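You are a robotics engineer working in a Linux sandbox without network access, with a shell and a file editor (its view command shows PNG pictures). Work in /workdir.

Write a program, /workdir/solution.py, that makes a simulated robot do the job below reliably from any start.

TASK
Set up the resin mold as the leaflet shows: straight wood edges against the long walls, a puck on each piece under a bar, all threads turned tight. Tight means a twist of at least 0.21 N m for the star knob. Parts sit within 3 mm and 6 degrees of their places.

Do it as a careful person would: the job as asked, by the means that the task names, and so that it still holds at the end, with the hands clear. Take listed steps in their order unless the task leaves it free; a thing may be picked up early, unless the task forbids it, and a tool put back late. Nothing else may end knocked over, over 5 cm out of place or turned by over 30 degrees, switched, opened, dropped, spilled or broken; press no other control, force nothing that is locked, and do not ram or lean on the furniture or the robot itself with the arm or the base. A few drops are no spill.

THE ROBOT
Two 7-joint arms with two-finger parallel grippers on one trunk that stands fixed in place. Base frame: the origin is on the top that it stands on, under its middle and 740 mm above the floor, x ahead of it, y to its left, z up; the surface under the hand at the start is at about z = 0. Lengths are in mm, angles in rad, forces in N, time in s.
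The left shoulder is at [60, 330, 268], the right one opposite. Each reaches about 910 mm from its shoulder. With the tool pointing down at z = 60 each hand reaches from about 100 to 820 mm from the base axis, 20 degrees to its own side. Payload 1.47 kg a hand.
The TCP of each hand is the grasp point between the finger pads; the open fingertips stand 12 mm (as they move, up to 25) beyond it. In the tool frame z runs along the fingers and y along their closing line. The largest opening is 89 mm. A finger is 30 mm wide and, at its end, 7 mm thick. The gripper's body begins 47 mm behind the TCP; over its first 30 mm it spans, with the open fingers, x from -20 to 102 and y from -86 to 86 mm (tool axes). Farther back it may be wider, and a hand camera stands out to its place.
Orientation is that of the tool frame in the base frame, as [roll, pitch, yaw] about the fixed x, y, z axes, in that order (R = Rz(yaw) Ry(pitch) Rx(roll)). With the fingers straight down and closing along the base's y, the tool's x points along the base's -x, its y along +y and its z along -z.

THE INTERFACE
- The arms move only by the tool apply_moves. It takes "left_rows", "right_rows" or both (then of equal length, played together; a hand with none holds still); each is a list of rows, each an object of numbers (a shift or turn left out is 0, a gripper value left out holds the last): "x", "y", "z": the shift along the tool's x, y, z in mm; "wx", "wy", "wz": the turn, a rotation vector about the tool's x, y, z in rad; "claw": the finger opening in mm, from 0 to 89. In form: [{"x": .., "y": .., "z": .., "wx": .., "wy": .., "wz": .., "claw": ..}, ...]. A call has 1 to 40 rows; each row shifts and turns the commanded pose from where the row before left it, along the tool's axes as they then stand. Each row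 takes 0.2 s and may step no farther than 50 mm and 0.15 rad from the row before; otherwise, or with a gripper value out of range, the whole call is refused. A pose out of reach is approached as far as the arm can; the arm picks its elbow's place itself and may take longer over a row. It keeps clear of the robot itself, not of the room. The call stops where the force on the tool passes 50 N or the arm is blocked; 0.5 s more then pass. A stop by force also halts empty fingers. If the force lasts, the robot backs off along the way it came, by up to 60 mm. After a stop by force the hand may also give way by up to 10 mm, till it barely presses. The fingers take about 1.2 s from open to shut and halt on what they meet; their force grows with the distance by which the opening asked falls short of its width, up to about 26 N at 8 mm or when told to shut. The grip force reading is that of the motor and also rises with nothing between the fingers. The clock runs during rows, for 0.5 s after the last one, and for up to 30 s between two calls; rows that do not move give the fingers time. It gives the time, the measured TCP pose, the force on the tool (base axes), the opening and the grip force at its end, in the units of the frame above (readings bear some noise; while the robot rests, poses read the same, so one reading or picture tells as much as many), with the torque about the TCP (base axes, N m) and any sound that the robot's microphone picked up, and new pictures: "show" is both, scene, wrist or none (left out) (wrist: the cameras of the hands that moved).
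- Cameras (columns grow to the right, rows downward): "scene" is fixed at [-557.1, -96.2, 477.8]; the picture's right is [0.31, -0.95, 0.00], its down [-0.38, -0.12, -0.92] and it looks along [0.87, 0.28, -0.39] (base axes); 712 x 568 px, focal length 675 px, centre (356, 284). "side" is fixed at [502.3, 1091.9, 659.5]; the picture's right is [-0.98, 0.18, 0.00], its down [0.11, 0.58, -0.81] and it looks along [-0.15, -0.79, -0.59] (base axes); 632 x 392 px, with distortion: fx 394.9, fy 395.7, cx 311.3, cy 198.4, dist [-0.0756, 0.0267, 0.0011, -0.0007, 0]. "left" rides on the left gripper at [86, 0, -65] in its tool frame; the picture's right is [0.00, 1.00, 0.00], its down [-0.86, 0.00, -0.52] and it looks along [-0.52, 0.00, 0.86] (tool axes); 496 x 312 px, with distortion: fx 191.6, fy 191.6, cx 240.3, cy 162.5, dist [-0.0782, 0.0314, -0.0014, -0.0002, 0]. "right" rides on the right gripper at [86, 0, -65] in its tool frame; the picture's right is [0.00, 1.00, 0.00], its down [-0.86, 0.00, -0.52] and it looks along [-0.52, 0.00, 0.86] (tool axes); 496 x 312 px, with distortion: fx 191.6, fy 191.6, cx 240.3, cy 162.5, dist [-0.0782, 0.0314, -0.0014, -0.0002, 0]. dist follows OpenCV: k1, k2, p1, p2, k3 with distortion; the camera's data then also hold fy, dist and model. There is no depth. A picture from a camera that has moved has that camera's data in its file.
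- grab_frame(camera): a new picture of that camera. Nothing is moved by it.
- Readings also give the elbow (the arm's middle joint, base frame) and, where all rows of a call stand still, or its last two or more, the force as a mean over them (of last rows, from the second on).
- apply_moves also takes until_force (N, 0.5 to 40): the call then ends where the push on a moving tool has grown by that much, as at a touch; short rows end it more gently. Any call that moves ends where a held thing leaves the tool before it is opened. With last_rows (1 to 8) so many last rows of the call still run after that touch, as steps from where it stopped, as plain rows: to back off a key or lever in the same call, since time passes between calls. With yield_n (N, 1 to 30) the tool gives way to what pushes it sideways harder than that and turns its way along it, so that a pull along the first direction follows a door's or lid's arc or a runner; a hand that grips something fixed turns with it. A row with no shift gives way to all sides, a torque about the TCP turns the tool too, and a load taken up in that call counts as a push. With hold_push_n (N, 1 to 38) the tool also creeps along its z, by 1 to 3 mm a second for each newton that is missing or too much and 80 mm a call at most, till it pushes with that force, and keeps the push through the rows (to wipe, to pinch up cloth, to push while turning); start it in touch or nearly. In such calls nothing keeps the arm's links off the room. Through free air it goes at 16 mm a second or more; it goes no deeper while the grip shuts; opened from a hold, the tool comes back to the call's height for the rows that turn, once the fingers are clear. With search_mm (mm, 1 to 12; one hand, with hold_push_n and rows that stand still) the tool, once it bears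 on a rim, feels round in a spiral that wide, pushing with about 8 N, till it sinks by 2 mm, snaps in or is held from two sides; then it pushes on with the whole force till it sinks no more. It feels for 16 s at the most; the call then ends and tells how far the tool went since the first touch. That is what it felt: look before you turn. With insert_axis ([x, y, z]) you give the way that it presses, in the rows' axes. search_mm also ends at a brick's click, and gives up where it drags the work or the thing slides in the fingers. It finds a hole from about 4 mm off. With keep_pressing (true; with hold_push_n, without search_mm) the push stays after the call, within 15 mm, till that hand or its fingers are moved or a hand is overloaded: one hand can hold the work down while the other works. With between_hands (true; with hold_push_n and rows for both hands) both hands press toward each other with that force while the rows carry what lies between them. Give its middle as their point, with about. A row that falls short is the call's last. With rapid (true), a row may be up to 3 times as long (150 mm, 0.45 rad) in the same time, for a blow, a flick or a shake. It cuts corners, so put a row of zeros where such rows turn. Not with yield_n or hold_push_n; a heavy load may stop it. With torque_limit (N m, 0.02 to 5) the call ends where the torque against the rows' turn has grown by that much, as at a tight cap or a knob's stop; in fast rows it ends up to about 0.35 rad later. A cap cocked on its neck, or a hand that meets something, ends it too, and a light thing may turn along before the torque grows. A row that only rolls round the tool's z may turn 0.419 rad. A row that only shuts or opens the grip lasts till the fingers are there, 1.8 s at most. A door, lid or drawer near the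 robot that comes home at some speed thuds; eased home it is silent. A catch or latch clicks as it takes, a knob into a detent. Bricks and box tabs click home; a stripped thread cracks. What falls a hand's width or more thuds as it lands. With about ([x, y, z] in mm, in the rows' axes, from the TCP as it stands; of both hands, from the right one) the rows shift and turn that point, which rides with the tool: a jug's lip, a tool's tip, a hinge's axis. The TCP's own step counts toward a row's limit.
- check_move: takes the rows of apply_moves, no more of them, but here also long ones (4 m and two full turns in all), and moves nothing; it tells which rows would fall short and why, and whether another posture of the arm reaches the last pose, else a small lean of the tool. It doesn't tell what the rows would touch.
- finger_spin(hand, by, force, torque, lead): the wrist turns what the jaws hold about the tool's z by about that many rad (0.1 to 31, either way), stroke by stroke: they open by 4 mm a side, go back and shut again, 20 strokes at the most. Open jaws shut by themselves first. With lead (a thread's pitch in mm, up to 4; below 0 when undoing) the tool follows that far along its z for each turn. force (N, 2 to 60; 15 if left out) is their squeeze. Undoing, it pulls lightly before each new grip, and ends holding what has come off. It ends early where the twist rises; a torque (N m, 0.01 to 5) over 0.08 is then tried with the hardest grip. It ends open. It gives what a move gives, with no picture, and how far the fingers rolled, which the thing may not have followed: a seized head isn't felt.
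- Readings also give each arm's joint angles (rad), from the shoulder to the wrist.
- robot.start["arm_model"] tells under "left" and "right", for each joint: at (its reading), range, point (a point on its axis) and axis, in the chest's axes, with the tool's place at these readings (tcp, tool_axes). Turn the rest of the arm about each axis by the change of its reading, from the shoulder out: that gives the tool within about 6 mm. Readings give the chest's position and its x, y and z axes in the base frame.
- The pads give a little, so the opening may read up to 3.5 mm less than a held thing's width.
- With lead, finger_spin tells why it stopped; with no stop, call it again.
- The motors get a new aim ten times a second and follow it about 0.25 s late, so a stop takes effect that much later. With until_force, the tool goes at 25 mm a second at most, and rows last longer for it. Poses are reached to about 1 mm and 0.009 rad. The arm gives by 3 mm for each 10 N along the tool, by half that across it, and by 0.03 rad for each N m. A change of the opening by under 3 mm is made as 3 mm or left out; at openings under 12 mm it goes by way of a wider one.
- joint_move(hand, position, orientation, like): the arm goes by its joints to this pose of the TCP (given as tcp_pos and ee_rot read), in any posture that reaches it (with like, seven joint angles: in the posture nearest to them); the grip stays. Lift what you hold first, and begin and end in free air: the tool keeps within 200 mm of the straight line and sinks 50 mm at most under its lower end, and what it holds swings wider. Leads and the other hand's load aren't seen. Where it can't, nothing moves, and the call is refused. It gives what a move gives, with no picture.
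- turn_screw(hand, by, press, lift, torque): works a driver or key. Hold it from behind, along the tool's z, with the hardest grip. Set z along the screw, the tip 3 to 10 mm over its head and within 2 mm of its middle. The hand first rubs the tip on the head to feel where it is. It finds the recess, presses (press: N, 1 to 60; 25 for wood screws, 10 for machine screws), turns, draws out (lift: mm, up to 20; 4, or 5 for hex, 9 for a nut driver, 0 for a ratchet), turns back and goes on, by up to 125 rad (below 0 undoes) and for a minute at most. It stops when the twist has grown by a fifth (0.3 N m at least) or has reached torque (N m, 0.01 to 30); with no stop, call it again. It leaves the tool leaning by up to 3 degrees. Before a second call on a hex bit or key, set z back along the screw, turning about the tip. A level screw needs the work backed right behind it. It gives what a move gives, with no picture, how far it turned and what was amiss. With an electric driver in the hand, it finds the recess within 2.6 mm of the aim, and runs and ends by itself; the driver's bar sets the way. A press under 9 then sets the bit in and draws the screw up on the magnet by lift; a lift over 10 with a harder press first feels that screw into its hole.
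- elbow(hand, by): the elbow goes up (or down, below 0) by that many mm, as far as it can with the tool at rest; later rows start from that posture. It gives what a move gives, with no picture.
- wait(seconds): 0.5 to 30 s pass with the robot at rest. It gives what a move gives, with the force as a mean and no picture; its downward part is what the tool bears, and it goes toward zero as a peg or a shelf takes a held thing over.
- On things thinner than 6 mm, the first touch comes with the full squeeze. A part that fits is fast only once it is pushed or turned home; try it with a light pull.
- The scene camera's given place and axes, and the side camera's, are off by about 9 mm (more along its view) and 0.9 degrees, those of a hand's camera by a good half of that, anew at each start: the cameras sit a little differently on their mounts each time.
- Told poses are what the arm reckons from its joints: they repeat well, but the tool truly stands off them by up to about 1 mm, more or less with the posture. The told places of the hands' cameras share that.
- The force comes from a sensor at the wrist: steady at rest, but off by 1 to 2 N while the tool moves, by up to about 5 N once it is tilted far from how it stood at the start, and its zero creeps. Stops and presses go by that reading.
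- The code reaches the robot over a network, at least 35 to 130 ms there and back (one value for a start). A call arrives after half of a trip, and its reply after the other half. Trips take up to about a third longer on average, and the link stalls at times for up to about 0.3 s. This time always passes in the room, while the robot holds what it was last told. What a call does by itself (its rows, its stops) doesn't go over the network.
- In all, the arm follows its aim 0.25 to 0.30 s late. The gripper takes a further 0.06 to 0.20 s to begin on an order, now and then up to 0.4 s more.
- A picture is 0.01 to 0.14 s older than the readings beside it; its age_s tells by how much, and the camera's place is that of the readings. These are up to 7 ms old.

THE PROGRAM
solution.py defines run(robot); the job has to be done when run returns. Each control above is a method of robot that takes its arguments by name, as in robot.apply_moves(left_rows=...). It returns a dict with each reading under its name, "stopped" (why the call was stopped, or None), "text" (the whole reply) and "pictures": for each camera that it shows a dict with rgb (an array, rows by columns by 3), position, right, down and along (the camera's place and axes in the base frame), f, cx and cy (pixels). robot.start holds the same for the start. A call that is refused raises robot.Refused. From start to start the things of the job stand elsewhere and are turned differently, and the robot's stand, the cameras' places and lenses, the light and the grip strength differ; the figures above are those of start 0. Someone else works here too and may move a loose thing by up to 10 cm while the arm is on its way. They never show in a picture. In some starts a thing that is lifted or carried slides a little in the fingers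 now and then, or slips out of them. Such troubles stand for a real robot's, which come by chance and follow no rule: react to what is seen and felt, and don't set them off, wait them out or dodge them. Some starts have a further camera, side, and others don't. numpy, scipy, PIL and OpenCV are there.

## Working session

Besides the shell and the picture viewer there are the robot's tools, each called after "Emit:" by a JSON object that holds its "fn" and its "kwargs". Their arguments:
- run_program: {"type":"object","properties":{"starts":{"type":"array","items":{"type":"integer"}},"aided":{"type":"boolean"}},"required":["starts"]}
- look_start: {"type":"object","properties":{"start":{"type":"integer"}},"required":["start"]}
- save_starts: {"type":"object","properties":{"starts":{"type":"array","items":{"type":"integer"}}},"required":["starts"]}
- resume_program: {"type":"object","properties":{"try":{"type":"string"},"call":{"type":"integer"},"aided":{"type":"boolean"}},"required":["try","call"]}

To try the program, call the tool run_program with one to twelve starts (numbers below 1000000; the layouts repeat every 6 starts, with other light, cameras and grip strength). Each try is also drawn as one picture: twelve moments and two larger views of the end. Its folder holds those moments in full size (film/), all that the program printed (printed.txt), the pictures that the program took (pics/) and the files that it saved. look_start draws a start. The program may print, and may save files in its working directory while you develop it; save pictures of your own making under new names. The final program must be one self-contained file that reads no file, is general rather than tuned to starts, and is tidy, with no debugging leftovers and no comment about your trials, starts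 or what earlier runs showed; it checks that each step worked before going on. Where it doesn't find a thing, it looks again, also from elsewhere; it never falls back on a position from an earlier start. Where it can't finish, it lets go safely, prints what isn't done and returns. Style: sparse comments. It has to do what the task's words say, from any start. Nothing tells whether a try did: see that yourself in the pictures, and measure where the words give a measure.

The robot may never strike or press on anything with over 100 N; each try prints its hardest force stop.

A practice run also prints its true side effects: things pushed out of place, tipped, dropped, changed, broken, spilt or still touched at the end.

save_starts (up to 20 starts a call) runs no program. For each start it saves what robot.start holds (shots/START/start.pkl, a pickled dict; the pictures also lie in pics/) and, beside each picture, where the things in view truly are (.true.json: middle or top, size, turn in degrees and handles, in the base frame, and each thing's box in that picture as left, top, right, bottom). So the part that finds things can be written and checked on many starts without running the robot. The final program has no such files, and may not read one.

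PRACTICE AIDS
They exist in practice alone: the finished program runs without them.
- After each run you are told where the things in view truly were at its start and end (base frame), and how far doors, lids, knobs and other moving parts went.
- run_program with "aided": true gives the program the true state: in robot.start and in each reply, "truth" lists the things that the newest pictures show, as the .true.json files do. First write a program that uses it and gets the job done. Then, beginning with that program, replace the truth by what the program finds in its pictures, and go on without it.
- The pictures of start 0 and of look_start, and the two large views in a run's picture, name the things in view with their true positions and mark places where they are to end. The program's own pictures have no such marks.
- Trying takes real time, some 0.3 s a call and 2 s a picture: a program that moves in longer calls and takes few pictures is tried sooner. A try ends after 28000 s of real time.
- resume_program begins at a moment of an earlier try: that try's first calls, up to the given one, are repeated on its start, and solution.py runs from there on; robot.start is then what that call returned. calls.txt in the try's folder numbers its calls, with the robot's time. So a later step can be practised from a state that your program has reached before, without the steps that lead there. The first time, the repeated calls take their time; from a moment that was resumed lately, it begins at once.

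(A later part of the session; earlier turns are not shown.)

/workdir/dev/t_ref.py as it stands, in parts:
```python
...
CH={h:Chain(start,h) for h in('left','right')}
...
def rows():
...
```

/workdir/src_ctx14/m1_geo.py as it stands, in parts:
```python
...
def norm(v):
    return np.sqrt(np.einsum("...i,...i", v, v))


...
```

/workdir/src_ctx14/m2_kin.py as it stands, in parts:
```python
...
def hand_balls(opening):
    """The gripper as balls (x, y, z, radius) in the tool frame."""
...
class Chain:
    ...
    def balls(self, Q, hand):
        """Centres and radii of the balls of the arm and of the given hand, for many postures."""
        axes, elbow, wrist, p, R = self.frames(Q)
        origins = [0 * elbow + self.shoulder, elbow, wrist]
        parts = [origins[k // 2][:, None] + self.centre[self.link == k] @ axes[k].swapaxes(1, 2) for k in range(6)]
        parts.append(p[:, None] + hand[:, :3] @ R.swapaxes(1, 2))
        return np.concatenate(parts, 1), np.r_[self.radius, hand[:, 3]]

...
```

```bash
cd /workdir && sed -n 135,186p runs/040_start94/log.txt | cut -c1-200; awk '$1>=178 && $1<=304' runs/040_start94/trace.txt | grep -v "check_move" | cut -c1-330 | head -90
```

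```text
c178 p51 walnut piece right [24 116] -> [397 252] slot 0.50 5.60 3.70 [0.32 1.48 1.57 2.24 -1.5 1.51 1.82] [1.04 0.84 0.01 1.32 -0.01 0.98 0.26]
c183 p52 true mo 374 197 -134 lo 325 244 -135 lo 423 149 46 wa 307 182 -135
c187 p53 true mo 374 197 -134 lo 325 244 -135 lo 423 149 46 wa 307 182 -135
c196 p53 trouble the right arm cannot go on: it found no way there; nothing moved
c200 p54 true mo 374 197 -134 lo 325 244 -135 lo 423 149 46 wa 307 182 -135
c200 p54 held [0.6 0.2 0.0|-0 1 -1] 72 [0.6 0.3 0.1|-1 10 -1] 80
c203 p54 left 0.25
c206 p55 true mo 374 197 -134 lo 325 244 -135 lo 423 149 46 wa 307 182 -135
c211 p56 true mo 374 197 -134 lo 325 244 -135 lo 423 149 46 wa 307 182 -135
c211 p56 base [-1.0 -1.3 0.7|0 0 9] 523 [0.24 0.32] 523 521 521
c214 p57 true mo 374 197 -134 lo 325 244 -135 lo 423 149 46 wa 307 182 -135
c220 p58 true mo 374 197 -134 lo 325 244 -135 lo 423 149 46 wa 307 182 -135
c220 p58 traces puck [25.99 -94.55] 25
c222 p59 true mo 374 197 -134 lo 325 244 -135 lo 423 149 46 wa 307 182 -135
c222 p59 traces puck [26.47 -92.67] 22
c224 p60 true mo 374 197 -134 lo 325 244 -135 lo 423 149 46 wa 307 182 -135
c224 p60 traces puck [26.93 -94.44] 21
c224 p60 rests True [0.61 0.5] [1 0]
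c224 p60 rests False [0.62 0.58] [0.98 -1]
c224 p60 free 0 0.61 False
c224 p60 found puck [25.79 -94.17 8] [0 0 1] 1.75 [0.62 0.02 0.12]
c224 p60 @
c224 p60 walnut piece right [22 120] -> [397 254] slot 0.50 5.60 5.90 [0.34 1.45 1.56 2.23 -1.48 1.48 1.82] [1.56 1.03 -0.81 1.27 0.75 1.14 -0.11]
c232 p60 trouble the right arm cannot go on: it found no way there; nothing moved
c236 p61 true mo 374 197 -134 lo 325 244 -135 lo 423 149 46 wa 307 182 -135
c236 p61 base [3.6 -1.2 0.9|0 -0 -2] 484 [0.24 0.31] 474 484 479
c238 p62 true mo 374 197 -134 lo 325 244 -135 lo 423 149 46 wa 307 182 -135
c238 p62 @
c238 p62 walnut piece right [22 120] -> [393 252] slot 0.50 8.00 5.80 [-2.81 -1.45 -1.58 2.23 -1.48 1.48 1.82] [1.57 1.02 -0.81 1.29 0.76 1.14 -0.11]
c239 p62 trouble the right arm finds no free way
c243 p63 true mo 374 197 -134 lo 325 244 -135 lo 423 149 46 wa 307 182 -135
c243 p63 base [-0.1 -0.3 0.9|0 -0 -0] 499 [0.23 0.3] 493 499 498
c245 p64 true mo 374 197 -134 lo 325 244 -135 lo 423 149 46 wa 307 182 -135
c245 p64 @
c245 p64 walnut piece right [22 120] -> [393 252] slot 0.80 11.70 5.20 [0.34 1.65 1.64 2.24 -1.59 1.68 1.84] [0.53 1.02 0.84 1.32 -0.77 1.14 0.64]
c249 p65 true mo 374 197 -134 lo 325 244 -135 lo 423 149 46 wa 307 182 -135
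c253 p66 true mo 374 197 -134 lo 325 244 -135 lo 423 149 46 wa 307 182 -135
c261 p66 trouble the right arm cannot go on: it found no way there; nothing moved
c263 p67 true mo 374 197 -134 lo 325 244 -135 lo 423 149 46 wa 307 182 -135
c263 p67 held [0.5 0.2 0.2|-0 -0 -0] 68 [-1.6 0.2 0.7|-1 -25 2] 62
c266 p67 left 0.33
c269 p68 true mo 374 197 -134 lo 325 244 -135 lo 423 149 46 wa 307 182 -135
c277 p68 trouble the right arm cannot go on: it found no way there; nothing moved
c292 p68 trouble the right arm cannot go on: it found no way there; nothing moved
c297 p68 trouble the right arm cannot go on: it found no way there; nothing moved
c302 p69 true mo 374 197 -134 lo 325 244 -135 lo 423 149 46 wa 307 182 -135
c302 p69 base [0.3 1.2 0.3|0 -0 0] 536 [0.22 0.27] 527 536 487
c304 p70 true mo 374 197 -134 lo 325 244 -135 lo 423 149 46 wa 307 182 -135
c304 p70 @
c304 p70 walnut piece left [22 120] -> [394 251] slot 1.50 5.20 2.40 [1.77 -0.25 0.12 2.93 -0.16 0.7 2.75] [0.36 -0.1 -0.05 2.78 -0.62 0.42 1.67]
c310 p71 true mo 374 197 -134 lo 325 244 -135 lo 423 149 46 wa 307 182 -135
c314 p72 true mo 374 197 -134 lo 325 244 -135 lo 423 149 46 wa 307 182 -135
178 t=419.3 apply_moves right {'right_rows': 1, 'show': 'wrist'} real=1.1 p=[292.2, 182.7, 134.8] F=[-0.1, 0.1, 0.3] T=[0.0, -0.02, 0.0] w=67.7 g=0.0 q=[1.09, 0.4, 0.07, 1.79, -0.04, 0.95, 0.37]
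179 t=423.1 joint_move right {} real=3.0 p=[124.0, 55.1, 149.8] F=[0.0, 0.1, 0.1] T=[0.0, 0.01, -0.01] w=67.7 g=0.0 q=[1.07, 0.25, 0.56, 2.01, -0.41, 1.46, 1.08] like=[1.06, 0.26, 0.57, 2.0, -0.41, 1.47, 1.08]
180 t=424.9 joint_move right {} real=1.5 p=[151.8, 72.8, 135.8] F=[0.1, 0.1, 0.5] T=[0.02, 0.03, 0.0] w=67.7 g=0.1 q=[0.49, 0.83, 1.37, 1.92, -0.98, 1.84, 1.47] like=[0.48, 0.9, 1.42, 1.91, -1.02, 1.89, 1.5]
181 t=426.3 joint_move right {} real=1.1 p=[11.7, 105.1, 139.7] F=[-0.2, -0.3, 0.2] T=[0.05, -0.04, 0.0] w=67.7 g=0.1 q=[0.31, 1.29, 1.78, 2.18, -1.22, 1.58, 1.77] like=[0.33, 1.38, 1.81, 2.18, -1.28, 1.65, 1.8]
182 t=427.9 apply_moves right {'right_rows': 2} real=1.1 p=[11.8, 104.9, 139.2] F=[-0.1, 0.2, 0.4] T=[-0.02, -0.02, 0.01] w=88.9 g=0.1 q=[0.3, 1.29, 1.78, 2.19, -1.23, 1.58, 1.77]
183 t=428.8 apply_moves right {'right_rows': 1, 'show': 'wrist'} real=1.1 p=[11.8, 104.9, 139.2] F=[0.0, 0.2, 0.4] T=[-0.01, -0.01, 0.01] w=88.9 g=0.0 q=[0.3, 1.29, 1.78, 2.19, -1.23, 1.58, 1.77]
184 t=430.4 apply_moves right {'right_rows': 2} real=1.2 p=[11.8, 104.9, 139.2] F=[-0.1, 0.1, 0.3] T=[-0.01, -0.02, 0.01] w=52.9 g=0.0 q=[0.3, 1.29, 1.78, 2.19, -1.23, 1.58, 1.77]
186 t=432.0 apply_moves right {'right_rows': 4} real=1.0 p=[9.4, 105.3, 71.6] F=[0.2, 0.4, 0.3] T=[-0.05, 0.01, 0.01] w=52.9 g=0.1 q=[0.32, 1.35, 1.62, 2.24, -1.37, 1.48, 1.81]
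187 t=432.8 apply_moves right {'right_rows': 1, 'show': 'wrist'} real=1.1 p=[9.4, 105.2, 71.6] F=[0.1, 0.3, 0.2] T=[-0.04, -0.01, 0.01] w=52.9 g=0.1 q=[0.32, 1.35, 1.62, 2.24, -1.37, 1.48, 1.81]
188 t=435.5 apply_moves right {'right_rows': 10, 'until_force': 6} real=2.0 p=[12.1, 106.4, 35.2] F=[0.0, 0.1, 0.4] T=[-0.01, -0.01, 0.01] w=52.9 g=0.0 q=[0.33, 1.38, 1.54, 2.24, -1.45, 1.43, 1.81]
189 t=437.2 apply_moves right {'right_rows': 2} real=1.8 p=[12.2, 106.5, 35.3] F=[-0.1, 0.2, 0.6] T=[0.0, 0.01, 0.0] w=41.0 g=27.9 q=[0.33, 1.38, 1.54, 2.24, -1.44, 1.43, 1.81]
190 t=439.0 apply_moves right {'right_rows': 6} real=2.4 p=[12.4, 106.4, 140.8] F=[-0.1, 0.3, -0.2] T=[-0.04, -0.01, 0.0] w=41.0 g=28.0 q=[0.31, 1.29, 1.78, 2.18, -1.23, 1.58, 1.78]
191 REFUSED joint_move {'hand': 'right', 'position': [143.63602040598414, 89.3377195101052, 136.46933942909894], 'like': [0.5095150448644623, 0.7988296253992677, 1.3022284771831807, 1.8302112551556244, -0.842557871429876, 1.747218515540701, 1.0861816346056148], 'orientation': [2.6438274014512344, 0.23861615779630752, 0.939232206
192 t=441.0 joint_move right {} real=1.6 p=[76.4, 94.0, 109.9] F=[0.0, -0.4, -0.5] T=[0.04, 0.01, 0.01] w=41.0 g=28.7 q=[0.41, 0.97, 1.5, 2.02, -0.98, 1.6, 1.4] like=[0.41, 1.05, 1.54, 2.01, -1.03, 1.66, 1.43]
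193 REFUSED joint_move {'hand': 'right', 'position': [143.63602040598414, 89.3377195101052, 136.46933942909894], 'like': [0.5095150448644623, 0.7988296253992677, 1.3022284771831807, 1.8302112551556244, -0.842557871429876, 1.747218515540701, 1.0861816346056148], 'orientation': [2.6438274014512344, 0.23861615779630752, 0.939232206
194 t=442.1 joint_move right {} real=1.3 p=[111.5, 91.6, 117.7] F=[0.1, 0.1, -0.2] T=[0.0, 0.02, -0.01] w=41.0 g=27.9 q=[0.46, 0.89, 1.4, 1.92, -0.92, 1.68, 1.25] like=[0.46, 0.88, 1.4, 1.92, -0.91, 1.67, 1.24]
195 REFUSED joint_move {'hand': 'right', 'position': [143.63602040598414, 89.3377195101052, 136.46933942909894], 'like': [0.5095150448644623, 0.7988296253992677, 1.3022284771831807, 1.8302112551556244, -0.842557871429876, 1.747218515540701, 1.0861816346056148], 'orientation': [2.6438274014512344, 0.23861615779630752, 0.939232206
197 t=443.4 apply_moves right {'right_rows': 2} real=1.2 p=[111.3, 91.6, 126.4] F=[0.1, -0.1, -0.3] T=[0.02, 0.02, 0.0] w=41.0 g=27.8 q=[0.45, 0.87, 1.42, 1.92, -0.9, 1.69, 1.24]
198 t=444.7 joint_move right {} real=1.6 p=[39.3, 90.4, 176.0] F=[-0.1, 0.3, -0.4] T=[-0.04, -0.02, 0.01] w=41.0 g=28.1 q=[0.36, 1.03, 1.71, 1.98, -0.89, 1.69, 1.46] like=[0.38, 1.11, 1.74, 1.97, -0.95, 1.75, 1.5]
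199 t=445.9 joint_move right {} real=1.5 p=[12.0, 104.6, 139.6] F=[-0.1, -0.3, -0.5] T=[0.03, -0.02, 0.01] w=41.0 g=27.8 q=[0.3, 1.29, 1.78, 2.19, -1.23, 1.58, 1.78] like=[0.33, 1.38, 1.81, 2.18, -1.28, 1.65, 1.8]
200 t=446.7 apply_moves right {'right_rows': 1, 'show': 'wrist'} real=1.3 p=[12.0, 104.5, 139.5] F=[0.0, -0.1, -0.2] T=[0.01, 0.01, 0.01] w=41.0 g=28.1 q=[0.3, 1.29, 1.78, 2.19, -1.23, 1.58, 1.78]
202 t=451.1 apply_moves right {'right_rows': 18, 'until_force': 6} real=5.6 p=[11.9, 107.4, 51.2] F=[-0.1, 0.1, -0.5] T=[-0.02, -0.01, 0.01] w=41.0 g=27.7 q=[0.32, 1.37, 1.57, 2.24, -1.41, 1.45, 1.8]
203 t=454.8 apply_moves right {'right_rows': 16, 'until_force': 5} real=4.5 p=[12.0, 107.4, 35.4] F=[0.1, 0.1, 0.9] T=[-0.05, 0.02, 0.01] w=41.0 g=27.7 q=[0.33, 1.37, 1.53, 2.24, -1.44, 1.42, 1.81] STOP stopped in row 16 (right hand): the force on the tool changed by as much as was asked; the commanded pose now lies on the row's
204 t=456.3 apply_moves right {'right_rows': 2} real=1.2 p=[12.0, 107.4, 35.3] F=[-0.2, 0.2, 0.5] T=[-0.03, -0.03, 0.01] w=52.6 g=0.1 q=[0.33, 1.37, 1.53, 2.24, -1.44, 1.42, 1.81]
205 t=458.1 apply_moves right {'right_rows': 6} real=1.4 p=[12.3, 107.6, 140.2] F=[0.0, 0.6, 0.2] T=[-0.08, -0.02, 0.01] w=52.6 g=0.1 q=[0.31, 1.28, 1.77, 2.18, -1.22, 1.57, 1.77]
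206 t=459.0 apply_moves right {'right_rows': 1, 'show': 'wrist'} real=1.2 p=[12.3, 107.8, 140.0] F=[-0.2, 0.4, 0.1] T=[-0.05, -0.03, 0.0] w=52.6 g=0.0 q=[0.31, 1.28, 1.77, 2.18, -1.22, 1.57, 1.77]
207 t=460.2 apply_moves right {'right_rows': 2} real=0.9 p=[12.2, 107.8, 140.0] F=[-0.2, 0.4, 0.1] T=[-0.04, -0.04, 0.0] w=57.2 g=0.0 q=[0.31, 1.28, 1.77, 2.18, -1.22, 1.57, 1.77]
208 t=461.9 apply_moves right {'right_rows': 2} real=1.2 p=[12.3, 107.8, 139.9] F=[-0.1, 0.5, 0.1] T=[-0.06, -0.03, 0.0] w=88.9 g=0.1 q=[0.31, 1.28, 1.77, 2.18, -1.22, 1.57, 1.77]
209 t=463.9 joint_move right {} real=1.7 p=[77.7, 117.7, 166.9] F=[0.1, 0.1, 0.5] T=[-0.01, 0.03, 0.0] w=88.9 g=0.0 q=[0.54, 0.59, 1.37, 1.94, -0.81, 1.52, 1.16] like=[0.52, 0.65, 1.41, 1.94, -0.86, 1.56, 1.19]
210 t=465.9 joint_move right {} real=1.9 p=[346.3, 183.2, 241.0] F=[0.1, 0.0, 0.5] T=[-0.03, 0.04, 0.03] w=88.9 g=0.1 q=[0.76, 0.14, 0.38, 2.0, -0.55, 0.66, 0.98] like=[0.78, 0.14, 0.36, 1.99, -0.55, 0.67, 0.98]
211 t=466.7 apply_moves right {'right_rows': 1, 'show': 'wrist'} real=1.2 p=[346.4, 183.3, 241.1] F=[0.3, -0.2, 0.0] T=[0.01, 0.05, 0.05] w=88.9 g=0.0 q=[0.76, 0.14, 0.38, 2.0, -0.55, 0.66, 0.98]
212 t=469.9 joint_move right {} real=2.5 p=[232.4, 154.1, 144.2] F=[0.1, 0.1, 0.3] T=[-0.01, 0.01, -0.01] w=88.9 g=0.0 q=[0.36, 0.36, 0.91, 2.0, -0.27, 0.91, -0.45] like=[0.35, 0.36, 0.92, 2.0, -0.28, 0.92, -0.44]
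213 t=472.0 joint_move right {} real=1.6 p=[44.1, 108.6, 191.5] F=[-0.7, 0.3, 0.2] T=[-0.05, -0.11, 0.01] w=88.9 g=0.1 q=[-0.12, 0.59, 1.64, 2.21, -0.1, 0.99, -1.54] like=[-0.12, 0.57, 1.64, 2.21, -0.08, 0.99, -1.56]
214 t=472.8 apply_moves right {'right_rows': 1, 'show': 'wrist'} real=1.1 p=[44.1, 108.6, 191.2] F=[-0.5, 0.3, 0.1] T=[-0.05, -0.09, 0.01] w=88.9 g=0.1 q=[-0.12, 0.59, 1.64, 2.21, -0.1, 0.99, -1.54]
215 t=474.9 joint_move right {} real=1.6 p=[183.7, 40.7, 201.5] F=[-0.2, 0.5, 0.3] T=[-0.04, -0.04, 0.0] w=88.9 g=0.0 q=[0.02, -0.1, 1.25, 2.13, 0.01, 1.3, -1.58] like=[0.07, -0.09, 1.2, 2.12, -0.01, 1.3, -1.57]
216 t=477.1 joint_move right {} real=1.7 p=[271.3, -240.7, 324.7] F=[-0.2, 0.2, 0.3] T=[-0.03, -0.01, 0.01] w=88.9 g=0.0 q=[0.41, -0.87, -0.01, 2.45, -0.01, 1.56, -1.49] like=[0.4, -0.87, 0.0, 2.45, 0.0, 1.56, -1.5]
217 t=479.9 joint_move left {} real=2.3 p=[284.3, 578.3, 225.2] F=[0.0, -0.6, 0.6] T=[0.1, 0.01, 0.01] w=17.3 g=0.0 q=[-0.99, -0.34, 0.04, 2.37, 0.2, 1.26, -0.67] like=[-1.01, -0.33, 0.05, 2.37, 0.2, 1.27, -0.67]
218 t=482.2 joint_move left {} real=2.1 p=[370.7, 197.5, 172.0] F=[0.3, -0.9, 0.7] T=[0.15, 0.02, -0.03] w=17.3 g=0.0 q=[0.2, -0.29, 0.04, 2.5, 0.33, 1.07, -1.09] like=[0.2, -0.29, 0.03, 2.5, 0.33, 1.07, -1.09]
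219 t=484.5 joint_move left {} real=1.9 p=[55.3, -77.7, 142.9] F=[0.3, -0.5, 0.1] T=[0.07, 0.04, -0.03] w=17.3 g=0.1 q=[1.33, -0.16, 0.08, 2.55, 0.77, 0.72, -1.8] like=[1.36, -0.16, 0.05, 2.55, 0.77, 0.72, -1.8]
220 t=485.3 apply_moves left {'left_rows': 1, 'show': 'wrist'} real=1.2 p=[55.4, -77.7, 142.9] F=[0.2, -0.8, 0.3] T=[0.12, 0.02, -0.05] w=17.3 g=0.1 q=[1.32, -0.16, 0.08, 2.55, 0.77, 0.72, -1.8]
221 t=489.6 joint_move left {} real=3.1 p=[92.1, -92.9, 130.3] F=[0.1, -0.5, 0.3] T=[0.08, 0.0, -0.02] w=17.3 g=0.0 q=[1.16, 0.02, 0.23, 2.32, 0.32, 0.87, 1.17] like=[1.3, 0.02, 0.09, 2.32, 0.32, 0.87, 1.17]
222 t=490.5 apply_moves left {'left_rows': 1, 'show': 'wrist'} real=1.4 p=[92.2, -92.8, 130.2] F=[0.0, -0.7, 0.5] T=[0.1, -0.01, -0.02] w=17.3 g=0.1 q=[1.16, 0.02, 0.23, 2.32, 0.32, 0.87, 1.17]
223 t=492.7 joint_move left {} real=1.7 p=[84.1, 5.3, 179.2] F=[0.4, -0.9, 0.3] T=[0.14, 0.05, -0.02] w=17.3 g=0.2 q=[1.23, -0.61, 0.19, 2.78, 0.38, 0.8, 2.2] like=[1.27, -0.6, 0.14, 2.78, 0.34, 0.79, 2.23]
224 t=493.5 apply_moves left {'left_rows': 1, 'show': 'wrist'} real=1.1 p=[84.1, 5.0, 179.3] F=[0.0, -0.9, 0.6] T=[0.15, -0.01, -0.01] w=17.3 g=0.1 q=[1.23, -0.61, 0.19, 2.77, 0.38, 0.8, 2.2]
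225 t=498.6 joint_move left {} real=4.0 p=[361.8, 262.8, 283.2] F=[0.3, -0.8, 0.6] T=[0.13, 0.04, 0.0] w=17.3 g=0.1 q=[-0.02, -0.59, 0.08, 2.42, 0.23, 1.33, 1.85] like=[-0.0, -0.59, 0.07, 2.42, 0.23, 1.33, 1.86]
226 t=501.1 joint_move left {} real=2.2 p=[271.2, 570.2, 325.1] F=[0.2, -0.9, 0.1] T=[0.14, 0.03, 0.01] w=17.3 g=0.1 q=[-0.84, -0.55, -0.0, 2.27, -0.0, 1.42, 1.5] like=[-0.85, -0.54, 0.0, 2.26, 0.0, 1.42, 1.5]
227 REFUSED joint_move {'hand': 'right', 'position': [186.32462976957038, 5.674654858354245, 345.90705254329407], 'like': [0.2363444481490793, 0.13559922184585796, 1.463873465956083, 1.8020121901197124, -0.6611486451173363, 2.038443100427489, 0.11825352606374584], 'orientation': [2.432604174144871, 0.5622997539578036, 1.33797354
228 t=503.4 joint_move right {} real=1.3 p=[264.3, -136.7, 325.6] F=[-0.3, 0.2, -0.2] T=[-0.05, -0.04, 0.02] w=88.9 g=0.0 q=[0.34, -0.36, 0.72, 2.13, -0.34, 1.8, -0.68] like=[0.33, -0.37, 0.73, 2.13, -0.33, 1.8, -0.69]
229 REFUSED joint_move {'hand': 'right', 'position': [186.32462976957038, 5.674654858354245, 345.90705254329407], 'like': [0.2363444481490793, 0.13559922184585796, 1.463873465956083, 1.8020121901197124, -0.6611486451173363, 2.038443100427489, 0.11825352606374584], 'orientation': [2.432604174144871, 0.5622997539578036, 1.33797354
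230 t=504.8 joint_move right {} real=1.1 p=[233.0, -60.0, 325.1] F=[-0.3, 0.1, -0.1] T=[-0.04, -0.03, 0.02] w=88.9 g=0.1 q=[0.36, -0.1, 1.03, 1.96, -0.51, 1.93, -0.27] like=[0.29, -0.11, 1.09, 1.97, -0.5, 1.92, -0.28]
231 REFUSED joint_move {'hand': 'right', 'position': [186.32462976957038, 5.674654858354245, 345.90705254329407], 'like': [0.2363444481490793, 0.13559922184585796, 1.463873465956083, 1.8020121901197124, -0.6611486451173363, 2.038443100427489, 0.11825352606374584], 'orientation': [2.432604174144871, 0.5622997539578036, 1.33797354
233 t=506.1 apply_moves right {'right_rows': 2} real=0.8 p=[233.3, -60.4, 325.2] F=[-0.3, 0.0, 0.0] T=[-0.03, -0.03, 0.02] w=88.9 g=0.1 q=[0.36, -0.1, 1.03, 1.96, -0.51, 1.93, -0.27]
234 t=507.1 apply_moves right {'right_rows': 2} real=0.9 p=[233.3, -60.4, 325.2] F=[-0.1, -0.1, -0.1] T=[-0.03, -0.02, 0.01] w=88.9 g=0.1 q=[0.36, -0.1, 1.03, 1.96, -0.51, 1.93, -0.27]
235 t=509.8 joint_move right {} real=1.9 p=[371.7, 170.6, 241.0] F=[0.1, 0.1, -0.1] T=[-0.01, 0.01, 0.02] w=88.9 g=0.1 q=[0.79, 0.14, 0.15, 1.99, 0.45, 0.65, -0.94] like=[0.78, 0.14, 0.17, 1.99, 0.44, 0.65, -0.93]
236 t=510.6 apply_moves right {'right_rows': 1, 'show': 'wrist'} real=1.0 p=[371.5, 170.6, 241.1] F=[0.0, 0.3, -0.1] T=[-0.03, 0.0, 0.01] w=88.9 g=0.0 q=[0.79, 0.14, 0.15, 1.99, 0.45, 0.65, -0.94]
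237 t=513.5 joint_move right {} real=2.1 p=[260.1, -75.7, 191.3] F=[-0.6, 0.2, -0.5] T=[-0.01, -0.06, -0.01] w=88.9 g=0.1 q=[0.64, -0.3, -0.03, 2.48, 0.47, 1.22, -2.22] like=[0.65, -0.3, -0.04, 2.48, 0.47, 1.22, -2.23]
238 t=514.3 apply_moves right {'right_rows': 1, 'show': 'wrist'} real=1.2 p=[260.3, -75.3, 191.4] F=[-0.5, 0.2, -0.2] T=[-0.01, -0.06, -0.01] w=88.9 g=0.1 q=[0.64, -0.3, -0.03, 2.48, 0.47, 1.23, -2.22]
239 t=530.8 joint_move right {} real=11.2 p=[314.6, -136.7, 325.5] F=[0.0, 0.5, 0.4] T=[-0.07, -0.01, 0.01] w=88.9 g=0.1 q=[0.65, -0.55, 0.0, 2.26, 0.0, 1.42, -1.5] like=[0.65, -0.54, 0.0, 2.26, 0.0, 1.42, -1.5]
240 t=546.0 apply_moves right {'right_rows': 2} real=10.4 p=[314.8, -136.7, 325.1] F=[-0.5, 0.2, 0.0] T=[-0.03, -0.07, 0.01] w=88.9 g=0.1 q=[0.65, -0.54, 0.0, 2.26, 0.0, 1.42, -1.5]
241 t=547.0 apply_moves right {'right_rows': 2} real=0.8 p=[314.8, -136.7, 325.1] F=[-0.4, 0.2, 0.0] T=[-0.02, -0.07, 0.01] w=88.9 g=0.1 q=[0.65, -0.54, 0.0, 2.26, 0.0, 1.42, -1.5]
242 t=549.2 joint_move right {} real=1.7 p=[368.3, 168.4, 241.8] F=[-0.1, -0.1, -0.2] T=[0.01, -0.01, 0.0] w=88.9 g=0.1 q=[0.76, 0.13, 0.19, 2.0, 0.44, 0.65, -0.92] like=[0.79, 0.13, 0.17, 2.0, 0.45, 0.65, -0.93]
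243 t=550.0 apply_moves right {'right_rows': 1, 'show': 'wrist'} real=1.3 p=[368.2, 168.2, 241.3] F=[0.0, 0.1, -0.2] T=[-0.01, 0.0, 0.0] w=88.9 g=0.1 q=[0.76, 0.13, 0.19, 2.0, 0.44, 0.65, -0.92]
244 t=555.0 joint_move right {} real=3.9 p=[298.3, -108.5, 191.6] F=[-0.4, -0.1, -0.1] T=[0.0, -0.06, 0.03] w=88.9 g=0.0 q=[0.87, -0.27, 0.16, 2.45, -0.41, 1.24, 2.25] like=[0.95, -0.27, 0.09, 2.45, -0.43, 1.25, 2.28]
245 t=555.9 apply_moves right {'right_rows': 1, 'show': 'wrist'} real=1.1 p=[298.4, -108.5, 191.5] F=[-0.6, 0.1, 0.1] T=[-0.01, -0.07, 0.03] w=88.9 g=0.0 q=[0.87, -0.27, 0.16, 2.45, -0.41, 1.24, 2.25]
246 t=560.3 joint_move right {} real=3.4 p=[149.0, 22.6, 136.7] F=[-0.3, -0.1, -0.1] T=[-0.01, -0.04, 0.04] w=88.9 g=0.0 q=[0.59, 0.52, 1.19, 2.1, -0.83, 1.71, 1.94] like=[0.55, 0.57, 1.25, 2.09, -0.86, 1.75, 1.96]
247 t=561.7 joint_move right {} real=1.4 p=[44.9, 81.0, 147.9] F=[-0.1, -0.2, 0.1] T=[0.04, -0.02, 0.02] w=88.9 g=0.1 q=[0.5, 1.01, 1.62, 1.98, -0.99, 1.8, 1.8] like=[0.51, 1.1, 1.66, 1.97, -1.05, 1.87, 1.84]
248 t=563.1 joint_move right {} real=1.2 p=[7.1, 106.4, 139.8] F=[-0.4, 0.2, 0.1] T=[-0.02, -0.06, 0.0] w=88.9 g=0.1 q=[0.36, 1.45, 1.84, 2.17, -1.32, 1.72, 1.83] like=[0.39, 1.54, 1.88, 2.17, -1.37, 1.81, 1.84]
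249 t=563.9 apply_moves right {'right_rows': 1, 'show': 'wrist'} real=1.0 p=[7.2, 106.1, 139.5] F=[-0.4, 0.1, 0.3] T=[-0.01, -0.06, 0.0] w=88.9 g=0.1 q=[0.36, 1.45, 1.84, 2.17, -1.32, 1.72, 1.83]
250 t=565.6 apply_moves right {'right_rows': 2} real=1.4 p=[7.2, 106.1, 139.4] F=[-0.4, 0.2, 0.2] T=[-0.02, -0.06, 0.0] w=52.9 g=0.1 q=[0.36, 1.45, 1.84, 2.17, -1.32, 1.72, 1.83]
252 t=567.1 apply_moves right {'right_rows': 4} real=1.0 p=[8.0, 106.3, 71.1] F=[-0.3, 0.1, 0.5] T=[-0.01, -0.05, 0.01] w=52.9 g=0.1 q=[0.34, 1.51, 1.68, 2.23, -1.46, 1.63, 1.84]
253 t=568.0 apply_moves right {'right_rows': 1, 'show': 'wrist'} real=1.1 p=[8.0, 106.2, 71.1] F=[-0.1, 0.0, 0.6] T=[0.0, -0.02, 0.01] w=52.9 g=0.1 q=[0.34, 1.51, 1.68, 2.23, -1.46, 1.62, 1.84]
254 t=570.8 apply_moves right {'right_rows': 11, 'until_force': 6} real=2.3 p=[9.0, 105.3, 35.2] F=[-0.6, 0.0, 0.3] T=[0.01, -0.08, 0.01] w=52.9 g=0.0 q=[0.33, 1.55, 1.6, 2.24, -1.53, 1.58, 1.83]
255 t=572.5 apply_moves right {'right_rows': 2} real=1.7 p=[9.0, 105.4, 35.2] F=[-0.7, 0.0, 0.6] T=[0.05, -0.1, 0.03] w=41.0 g=28.1 q=[0.33, 1.55, 1.6, 2.24, -1.53, 1.58, 1.83]
256 t=574.3 apply_moves right {'right_rows': 6} real=2.3 p=[8.7, 104.8, 139.9] F=[-0.6, 0.1, -0.4] T=[-0.01, -0.09, 0.01] w=41.0 g=27.6 q=[0.35, 1.45, 1.84, 2.18, -1.32, 1.72, 1.82]
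257 REFUSED joint_move {'hand': 'right', 'position': [57.544526463271396, 91.11123858189225, 242.77703751240912], 'like': [0.2816306871369022, 0.9546515177161137, 1.7878223508118982, 1.8597480628155247, -0.7358233822901443, 1.7546554967502428, 1.6402045915672465], 'orientation': [2.949158120724775, 0.1735874675431004, 0.57253850
258 t=576.9 joint_move right {} real=1.5 p=[45.7, 96.9, 181.2] F=[-0.2, -0.2, -0.5] T=[0.02, -0.05, 0.0] w=41.0 g=27.8 q=[0.29, 1.11, 1.78, 2.03, -0.97, 1.66, 1.69] like=[0.32, 1.2, 1.81, 2.02, -1.03, 1.74, 1.73]
259 REFUSED joint_move {'hand': 'right', 'position': [57.544526463271396, 91.11123858189225, 242.77703751240912], 'like': [0.2816306871369022, 0.9546515177161137, 1.7878223508118982, 1.8597480628155247, -0.7358233822901443, 1.7546554967502428, 1.6402045915672465], 'orientation': [2.949158120724775, 0.1735874675431004, 0.57253850
260 REFUSED joint_move {'hand': 'right', 'position': [54.15936804943259, 94.32058738396545, 210.17829543071093], 'like': [0.2863153435684511, 1.034825758858057, 1.7839111754059491, 1.9458740314077625, -0.8539116911450721, 1.7088277483751213, 1.6656022957836232], 'orientation': [2.9726323351636266, 0.1288384910101319, 0.617822241
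262 t=578.4 joint_move right {} real=1.9 p=[7.2, 106.7, 139.5] F=[-0.6, -0.2, -0.6] T=[0.02, -0.07, 0.01] w=41.0 g=27.6 q=[0.36, 1.45, 1.84, 2.17, -1.32, 1.72, 1.83] like=[0.39, 1.54, 1.88, 2.17, -1.37, 1.81, 1.84]
263 t=579.3 apply_moves right {'right_rows': 1, 'show': 'wrist'} real=1.6 p=[7.4, 106.5, 139.4] F=[-0.5, 0.0, -0.3] T=[-0.01, -0.07, 0.01] w=41.0 g=27.6 q=[0.36, 1.45, 1.84, 2.17, -1.32, 1.72, 1.83]
265 t=583.6 apply_moves right {'right_rows': 18, 'until_force': 6} real=5.7 p=[8.5, 105.2, 51.7] F=[-0.3, 0.0, -0.2] T=[0.0, -0.04, 0.0] w=41.0 g=27.8 q=[0.33, 1.54, 1.64, 2.24, -1.5, 1.6, 1.83]
266 t=587.6 apply_moves right {'right_rows': 17, 'until_force': 5} real=4.8 p=[8.1, 105.4, 35.2] F=[-0.4, -0.1, 0.8] T=[0.02, -0.1, -0.01] w=41.0 g=28.1 q=[0.33, 1.54, 1.6, 2.24, -1.53, 1.57, 1.83] STOP stopped in row 16 (right hand): the force on the tool changed by as much as was asked; the commanded pose now lies on the row's
267 t=589.0 apply_moves right {'right_rows': 2} real=1.4 p=[8.1, 105.4, 35.1] F=[-0.4, 0.1, 0.3] T=[0.0, -0.06, 0.01] w=52.6 g=0.0 q=[0.33, 1.54, 1.6, 2.24, -1.53, 1.57, 1.83]
268 t=590.9 apply_moves right {'right_rows': 6} real=1.6 p=[8.0, 104.7, 140.1] F=[-0.5, -0.1, 0.0] T=[0.02, -0.08, 0.01] w=52.6 g=0.1 q=[0.35, 1.44, 1.83, 2.18, -1.31, 1.71, 1.82]
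269 t=591.7 apply_moves right {'right_rows': 1, 'show': 'wrist'} real=1.5 p=[8.2, 104.9, 139.6] F=[-0.3, -0.1, 0.1] T=[0.01, -0.05, 0.01] w=52.6 g=0.0 q=[0.35, 1.44, 1.83, 2.18, -1.31, 1.7, 1.82]
270 t=593.0 apply_moves right {'right_rows': 2} real=1.0 p=[8.2, 104.8, 139.6] F=[-0.3, 0.0, 0.1] T=[0.01, -0.06, 0.0] w=57.2 g=0.3 q=[0.35, 1.44, 1.83, 2.18, -1.31, 1.7, 1.82]
271 t=594.6 apply_moves right {'right_rows': 2} real=1.3 p=[8.3, 104.9, 139.5] F=[-0.4, 0.0, 0.0] T=[0.01, -0.08, 0.01] w=88.9 g=0.3 q=[0.35, 1.44, 1.83, 2.18, -1.31, 1.7, 1.82]
272 REFUSED joint_move {'hand': 'right', 'position': [56.74671245851829, 106.37771024021465, 140.88810758028256], 'like': [0.44137390317607, 1.0893665739978062, 1.6274293056863245, 1.9494344924696425, -1.0342984892645828, 1.7309391065481101, 1.6613451261795822], 'orientation': [2.8516183395880765, 0.040909941523732174, 0.7086980
273 t=597.2 joint_move right {} real=0.9 p=[31.7, 103.1, 132.0] F=[-0.4, 0.0, 0.4] T=[0.01, -0.06, 0.02] w=88.9 g=0.1 q=[0.4, 1.29, 1.74, 2.06, -1.19, 1.74, 1.75] like=[0.4, 1.26, 1.73, 2.06, -1.17, 1.72, 1.74]
274 REFUSED joint_move {'hand': 'right', 'position': [56.74671245851829, 106.37771024021465, 140.88810758028256], 'like': [0.44137390317607, 1.0893665739978062, 1.6274293056863245, 1.9494344924696425, -1.0342984892645828, 1.7309391065481101, 1.6613451261795822], 'orientation': [2.8516183395880765, 0.040909941523732174, 0.7086980
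```

```bash
cd /workdir/dev && cat > t_ref2.py <<'EOF'
from t_ref import *
hb=hand_balls(60)
def G(h,Q,qo):
    c=CH[h]; o=CH['left' if h=='right' else 'right']
    C,r=c.balls(Q,hb); link=np.r_[c.link,np.full(len(hb),6)]
    D,s=o.balls(qo[None],hb); ol=np.r_[o.link,np.full(len(hb),6)]
    g=(norm(C[:,:,None]-D[0])-r[:,None]-s).min(0)
    M=np.array([[g[link==a][:,ol==b].min() for b in range(7)] for a in range(7)])
    mast=(np.hypot(C[...,0]+5,C[...,1])-15-r).min()
    return M,mast
ok=[];bad=[]
seen=set()
for run,n,good,h,q,q0,qo,x in rows():
    if good:
        M,m=G(h,np.linspace(q0,q,12) if abs(q-q0).max()<2 else q[None],qo); ok.append((M,run,n,h,m,G(h,q[None],qo)[0]))
    else:
        if (run,tuple(q.round(2))) in seen: continue
        seen.add((run,tuple(q.round(2))))
        M,m=G(h,q[None],qo); bad.append((M,run,n,h,m,q))
print(len(ok))
A=np.array([o[5] for o in ok])
print('least accepted at end (rows own link, cols other link)'); print(A.min(0).round())
print('5th least'); print(np.sort(A,0)[4].round())
for M,run,n,h,m,q in bad:
    i=np.unravel_index(M.argmin(),M.shape)
    print(run,n,h[0],'min %.0f'%M.min(),i[0],i[1],'| by other link',M.min(0).round(),'mast %.0f'%m,q)
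EOF
OMP_NUM_THREADS=1 python t_ref2.py
```

```text
4665
least accepted at end (rows own link, cols other link)
[[538. 454. 372. 246. 143.  55.  32.]
 [432. 309. 254. 140.  75.  37.  30.]
 [350. 227. 248. 148. 107.  76.  73.]
 [242. 126. 138. 116.  96.  36.  19.]
 [ 98.  37.  73.  32.  38.  57.  20.]
 [ 35.  13.  29.  19.  29.  18.  10.]
 [ 13.  12.  63.  70.  34.  15.  15.]]
5th least
[[538. 468. 400. 258. 160.  65.  50.]
 [446. 335. 288. 159. 118.  47.  34.]
 [364. 249. 291. 175. 145.  90. 136.]
 [245. 139. 147. 131. 128.  69.  65.]
 [126.  50.  86.  52. 118.  61.  29.]
 [ 51.  17.  38.  30.  45.  29.  14.]
 [ 26.  16.  97.  96.  81.  31.  20.]]
023_start60 49 l min 26 4 3 | by other link [135.  79.  42.  26.  37. 110. 215.] mast 118 [ 0.98  0.1   0.27  2.16 -0.66  0.59  1.22]
024_start60 28 r min 6 6 1 | by other link [ 36.   6.  48. 120. 272. 364. 354.] mast 173 [ 0.55  0.65  0.96  1.75 -0.35  0.85  2.32]
024_start60 42 r min 12 6 1 | by other link [ 38.  12. 202. 160. 166. 143. 115.] mast 67 [1.17 0.26 0.28 2.03 0.11 0.59 2.61]
024_start60 52 r min 17 5 1 | by other link [ 41.  17.  46. 103. 278. 374. 363.] mast 180 [ 0.61  1.13  1.29  1.25 -0.78  1.36  1.94]
024_start60 231 r min 146 6 6 | by other link [213. 171. 371. 324. 301. 209. 146.] mast 193 [ 0.79  0.44  0.13  1.78  0.56  0.99 -1.89]
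028_start64 409 l min 149 5 6 | by other link [363. 336. 509. 407. 316. 193. 149.] mast 213 [-0.27  0.06  1.1   2.24 -0.19  1.2   0.42]
028_start66 40 l min 27 4 3 | by other link [136.  80.  43.  27.  38. 111. 213.] mast 119 [ 0.95  0.1   0.29  2.16 -0.66  0.59  1.22]
028_start70 382 l min 64 5 6 | by other link [226. 176. 351. 275. 227. 123.  64.] mast 92 [-0.19 -0.11  1.42  2.29 -0.04  1.28  0.39]
028_start71 303 l min 33 6 6 | by other link [158. 149. 269. 177. 147.  82.  33.] mast 91 [-0.01  0.05  1.32  2.22 -0.45  0.85  0.4 ]
028_start71 427 l min 140 5 6 | by other link [440. 379. 440. 336. 264. 177. 140.] mast 103 [-1.45 -0.61  1.73  2.13  0.32  1.41  2.42]
028_start72 209 r min 157 6 0 | by other link [157. 193. 267. 231. 314. 403. 372.] mast 39 [ 0.24 -0.54  1.68  2.25  0.26  0.79 -1.89]
028_start72 212 r min 211 6 0 | by other link [211. 238. 299. 252. 326. 417. 397.] mast 67 [ 0.44 -0.47  1.58  2.15  0.17  1.05 -1.92]
028_start72 226 r min 66 6 1 | by other link [127.  66. 153. 225. 378. 439. 413.] mast 29 [ 0.19 -0.63  1.66  2.21  0.49  0.87  1.03]
028_start72 227 r min 106 6 1 | by other link [151. 106. 154. 226. 376. 463. 449.] mast 43 [ 0.18 -1.09  1.51  2.18  0.86  1.17 -0.74]
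028_start72 228 r min 112 6 1 | by other link [144. 112. 162. 233. 386. 474. 463.] mast 53 [ 0.18 -1.32  1.43  2.16  1.04  1.31 -1.63]
028_start72 232 r min 169 6 1 | by other link [277. 169. 177. 240. 395. 485. 531.] mast 75 [ 0.47 -1.06  1.01  1.96  0.76  1.56 -2.02]
028_start72 240 r min 242 6 1 | by other link [365. 242. 243. 305. 425. 510. 554.] mast 28 [ 0.48 -1.04  0.85  1.9   0.34  2.14 -1.88]
028_start72 241 r min 195 6 1 | by other link [306. 195. 212. 283. 417. 497. 543.] mast 43 [ 0.42 -1.14  0.96  1.95  0.63  1.87 -2.02]
028_start72 242 r min 187 6 1 | by other link [284. 187. 199. 268. 409. 495. 535.] mast 64 [ 0.39 -1.19  1.02  1.97  0.78  1.73 -2.1 ]
028_start72 246 r min 264 5 2 | by other link [397. 271. 264. 323. 446. 523. 575.] mast 47 [ 0.56 -0.9   0.88  1.76  0.19  2.24 -1.85]
028_start72 247 r min 216 6 1 | by other link [328. 216. 224. 293. 428. 510. 560.] mast 59 [ 0.46 -1.07  0.98  1.87  0.56  1.92 -2.01]
028_start72 248 r min 197 6 1 | by other link [297. 197. 207. 274. 416. 504. 545.] mast 73 [ 0.41 -1.16  1.02  1.93  0.74  1.75 -2.09]
029_start0 148 l min 419 1 6 | by other link [547. 476. 659. 623. 605. 510. 419.] mast 262 [-1.08  0.62  0.44  1.61  0.26  1.57 -2.47]
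029_start0 191 l min 232 2 6 | by other link [429. 359. 493. 406. 375. 303. 232.] mast 130 [-1.77 -0.89  0.98  2.94  1.73  1.19 -1.99]
029_start0 381 r min 65 5 1 | by other link [116.  65.  88. 104. 317. 437. 440.] mast 133 [ 0.85  0.25  0.41  1.95  0.19  1.17 -0.11]
029_start2 215 r min 246 6 0 | by other link [246. 253. 289. 249. 284. 364. 340.] mast 74 [ 2.33 -0.1  -0.07  2.01 -0.39  1.23  0.9 ]
029_start2 223 r min 47 6 0 | by other link [ 47.  82. 169. 179. 295. 363. 323.] mast 28 [ 2.7   0.61 -0.98  2.02 -0.6   1.08  2.13]
029_start2 224 r min 103 6 0 | by other link [103. 125. 211. 183. 270. 355. 329.] mast 32 [ 2.1   0.24 -0.02  1.88 -0.47  1.34  1.65]
029_start2 225 r min 200 6 3 | by other link [212. 203. 235. 200. 259. 347. 331.] mast 63 [ 1.79  0.05  0.46  1.8  -0.4   1.47  1.41]
029_start2 232 r min 46 6 1 | by other link [ 92.  46.  77.  65. 201. 328. 318.] mast -15 [ 1.39 -0.1   0.36  1.95 -0.16  1.18  1.6 ]
029_start2 233 r min 184 6 3 | by other link [271. 224. 235. 184. 306. 404. 410.] mast 48 [ 1.3  -0.47  0.62  1.96  0.14  1.45 -0.54]
029_start2 234 r min 198 6 3 | by other link [233. 225. 242. 198. 246. 339. 335.] mast 63 [ 0.69 -0.64  1.16  1.92  0.21  1.36  0.26]
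029_start2 235 r min 168 6 1 | by other link [173. 168. 212. 187. 249. 333. 311.] mast 70 [ 0.38 -0.73  1.43  1.91  0.25  1.32  0.66]
029_start2 242 r min 193 6 3 | by other link [272. 235. 244. 193. 275. 375. 386.] mast 53 [ 0.92 -0.67  0.88  1.93  0.28  1.44 -0.23]
029_start2 244 r min 250 6 3 | by other link [353. 283. 295. 250. 412. 529. 542.] mast 33 [ 1.34 -0.97  0.44  2.3   0.27  1.59 -1.17]
029_start2 245 r min 215 6 3 | by other link [297. 252. 263. 215. 332. 433. 440.] mast 23 [ 0.94 -0.92  0.79  2.1   0.35  1.52 -0.54]
029_start2 246 r min 207 6 3 | by other link [266. 240. 252. 207. 284. 381. 384.] mast 39 [ 0.74 -0.89  0.97  2.    0.39  1.48 -0.23]
029_start2 279 r min 238 6 3 | by other link [303. 286. 298. 238. 292. 376. 389.] mast 65 [ 1.41 -0.68  0.62  2.09 -0.03  1.19 -0.3 ]
029_start2 280 r min 265 6 3 | by other link [337. 310. 319. 265. 328. 427. 436.] mast 30 [ 1.53 -0.85  0.45  2.24 -0.02  1.5  -0.09]
029_start2 315 l min 88 4 6 | by other link [195. 128. 343. 302. 283. 177.  88.] mast 76 [ 0.05  0.59  1.44  2.27 -0.39  1.92 -2.8 ]
029_start2 675 l min 376 6 6 | by other link [531. 464. 646. 597. 573. 446. 376.] mast 250 [-0.92  0.26  1.05  2.21  0.08  1.78 -1.07]
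029_start3 263 r min 39 5 6 | by other link [263. 213. 385. 295. 239. 132.  39.] mast 171 [ 0.96  0.31  0.1   1.86 -0.02  1.76  0.02]
030_start78 182 r min 16 5 3 | by other link [ 98.  60.  59.  16. 126. 247. 285.] mast 43 [ 0.8   0.31  0.96  1.66  0.14  1.63 -1.53]
030_start78 248 r min 24 6 0 | by other link [ 24.  83. 119.  94. 205. 282. 246.] mast 34 [ 0.8   0.55  1.1   1.92 -0.97  1.1  -1.27]
030_start78 264 r min 27 5 3 | by other link [ 55.  50.  61.  27. 210. 333. 344.] mast 44 [ 0.78  0.02  0.7   2.03 -0.49  1.14 -0.63]
030_start78 300 r min 18 5 1 | by other link [ 58.  18.  59.  95. 277. 382. 370.] mast 141 [ 0.38  0.62  1.16  1.88 -0.29  1.21  1.13]
033_start72 215 r min 36 5 3 | by other link [ 61.  50. 103.  36. 130. 257. 245.] mast 31 [ 0.53  0.2   1.25  1.75 -0.09  1.22  1.82]
033_start72 440 r min 155 6 1 | by other link [215. 155. 359. 335. 347. 265. 184.] mast 175 [ 0.94  0.44 -0.05  1.77  0.65  1.03 -1.94]
038_start106 199 r min 16 5 1 | by other link [ 71.  16.  73.  81. 224. 322. 320.] mast 84 [ 0.39  1.05  1.55  1.86 -0.85  1.72  1.49]
038_start106 206 r min 16 5 1 | by other link [ 42.  16.  81.  94. 234. 319. 300.] mast 84 [ 0.61  0.72  1.18  1.83 -0.67  1.66  1.51]
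038_start106 207 r min 19 5 1 | by other link [ 51.  19.  83.  98. 233. 320. 304.] mast 79 [ 0.49  0.9   1.38  1.84 -0.78  1.7   1.51]
038_start106 208 r min 19 5 1 | by other link [ 61.  19.  80.  92. 229. 321. 311.] mast 80 [ 0.44  0.99  1.48  1.85 -0.83  1.71  1.51]
038_start106 243 r min 29 6 1 | by other link [111.  29.  36.  65. 271. 388. 396.] mast 188 [ 0.52  0.9   1.3   1.19 -0.78  1.47  0.65]
038_start98 225 r min 15 5 3 | by other link [ 88.  28.  37.  15. 222. 347. 384.] mast 34 [ 1.14  0.    0.36  2.04 -0.17  1.13 -2.45]
040_start94 191 r min 15 5 1 | by other link [ 52.  15.  78.  93. 240. 330. 315.] mast 102 [ 0.51  0.8   1.3   1.83 -0.84  1.75  1.09]
040_start94 227 r min 26 5 2 | by other link [189.  47.  26.  98. 221. 319. 365.] mast 21 [ 0.24  0.14  1.46  1.8  -0.66  2.04  0.12]
040_start94 257 r min 29 5 2 | by other link [128.  34.  29. 103. 214. 306. 341.] mast 57 [ 0.28  0.95  1.79  1.86 -0.74  1.75  1.64]
040_start94 260 r min 34 5 1 | by other link [126.  34.  35. 113. 234. 325. 346.] mast 53 [ 0.29  1.03  1.78  1.95 -0.85  1.71  1.67]
040_start94 272 r min 15 5 1 | by other link [ 90.  15.  54. 131. 267. 337. 351.] mast 57 [ 0.44  1.09  1.63  1.95 -1.03  1.73  1.66]
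040_start94 280 r min 17 4 1 | by other link [ 96.  17. 101. 175. 290. 362. 360.] mast 38 [ 0.62  0.74  1.26  1.96 -0.8   1.7   1.29]
040_start94 281 r min 20 4 1 | by other link [ 91.  20.  92. 163. 289. 361. 361.] mast 38 [ 0.52  0.96  1.47  1.98 -0.95  1.71  1.5 ]
040_start94 282 r min 26 4 1 | by other link [ 89.  26.  78. 151. 285. 356. 361.] mast 44 [ 0.47  1.06  1.57  1.99 -1.02  1.72  1.6 ]
040_start94 289 r min 26 4 1 | by other link [ 97.  26.  98. 169. 294. 367. 367.] mast 37 [ 0.6   0.71  1.28  1.99 -0.78  1.6   1.32]
040_start94 295 r min 22 5 1 | by other link [120.  22.  54. 131. 271. 360. 360.] mast 14 [ 1.36  0.16  0.31  2.04 -0.31  1.36  1.05]
040_start94 296 r min 22 5 1 | by other link [108.  22.  74. 148. 288. 374. 369.] mast 3 [ 1.35  0.23  0.34  2.04 -0.34  1.35  1.02]
040_start94 297 r min 25 5 1 | by other link [102.  25.  86. 158. 298. 382. 371.] mast -1 [ 1.34  0.26  0.36  2.04 -0.35  1.34  1.  ]
040_start94 398 l min 179 5 6 | by other link [408. 363. 541. 445. 365. 255. 179.] mast 214 [ 0.76 -0.31  0.    2.63 -0.35  0.85  1.8 ]
040_start94 499 l min 137 5 6 | by other link [367. 339. 515. 416. 325. 201. 137.] mast 214 [-0.3   0.07  1.13  2.27 -0.21  1.18  0.51]
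```

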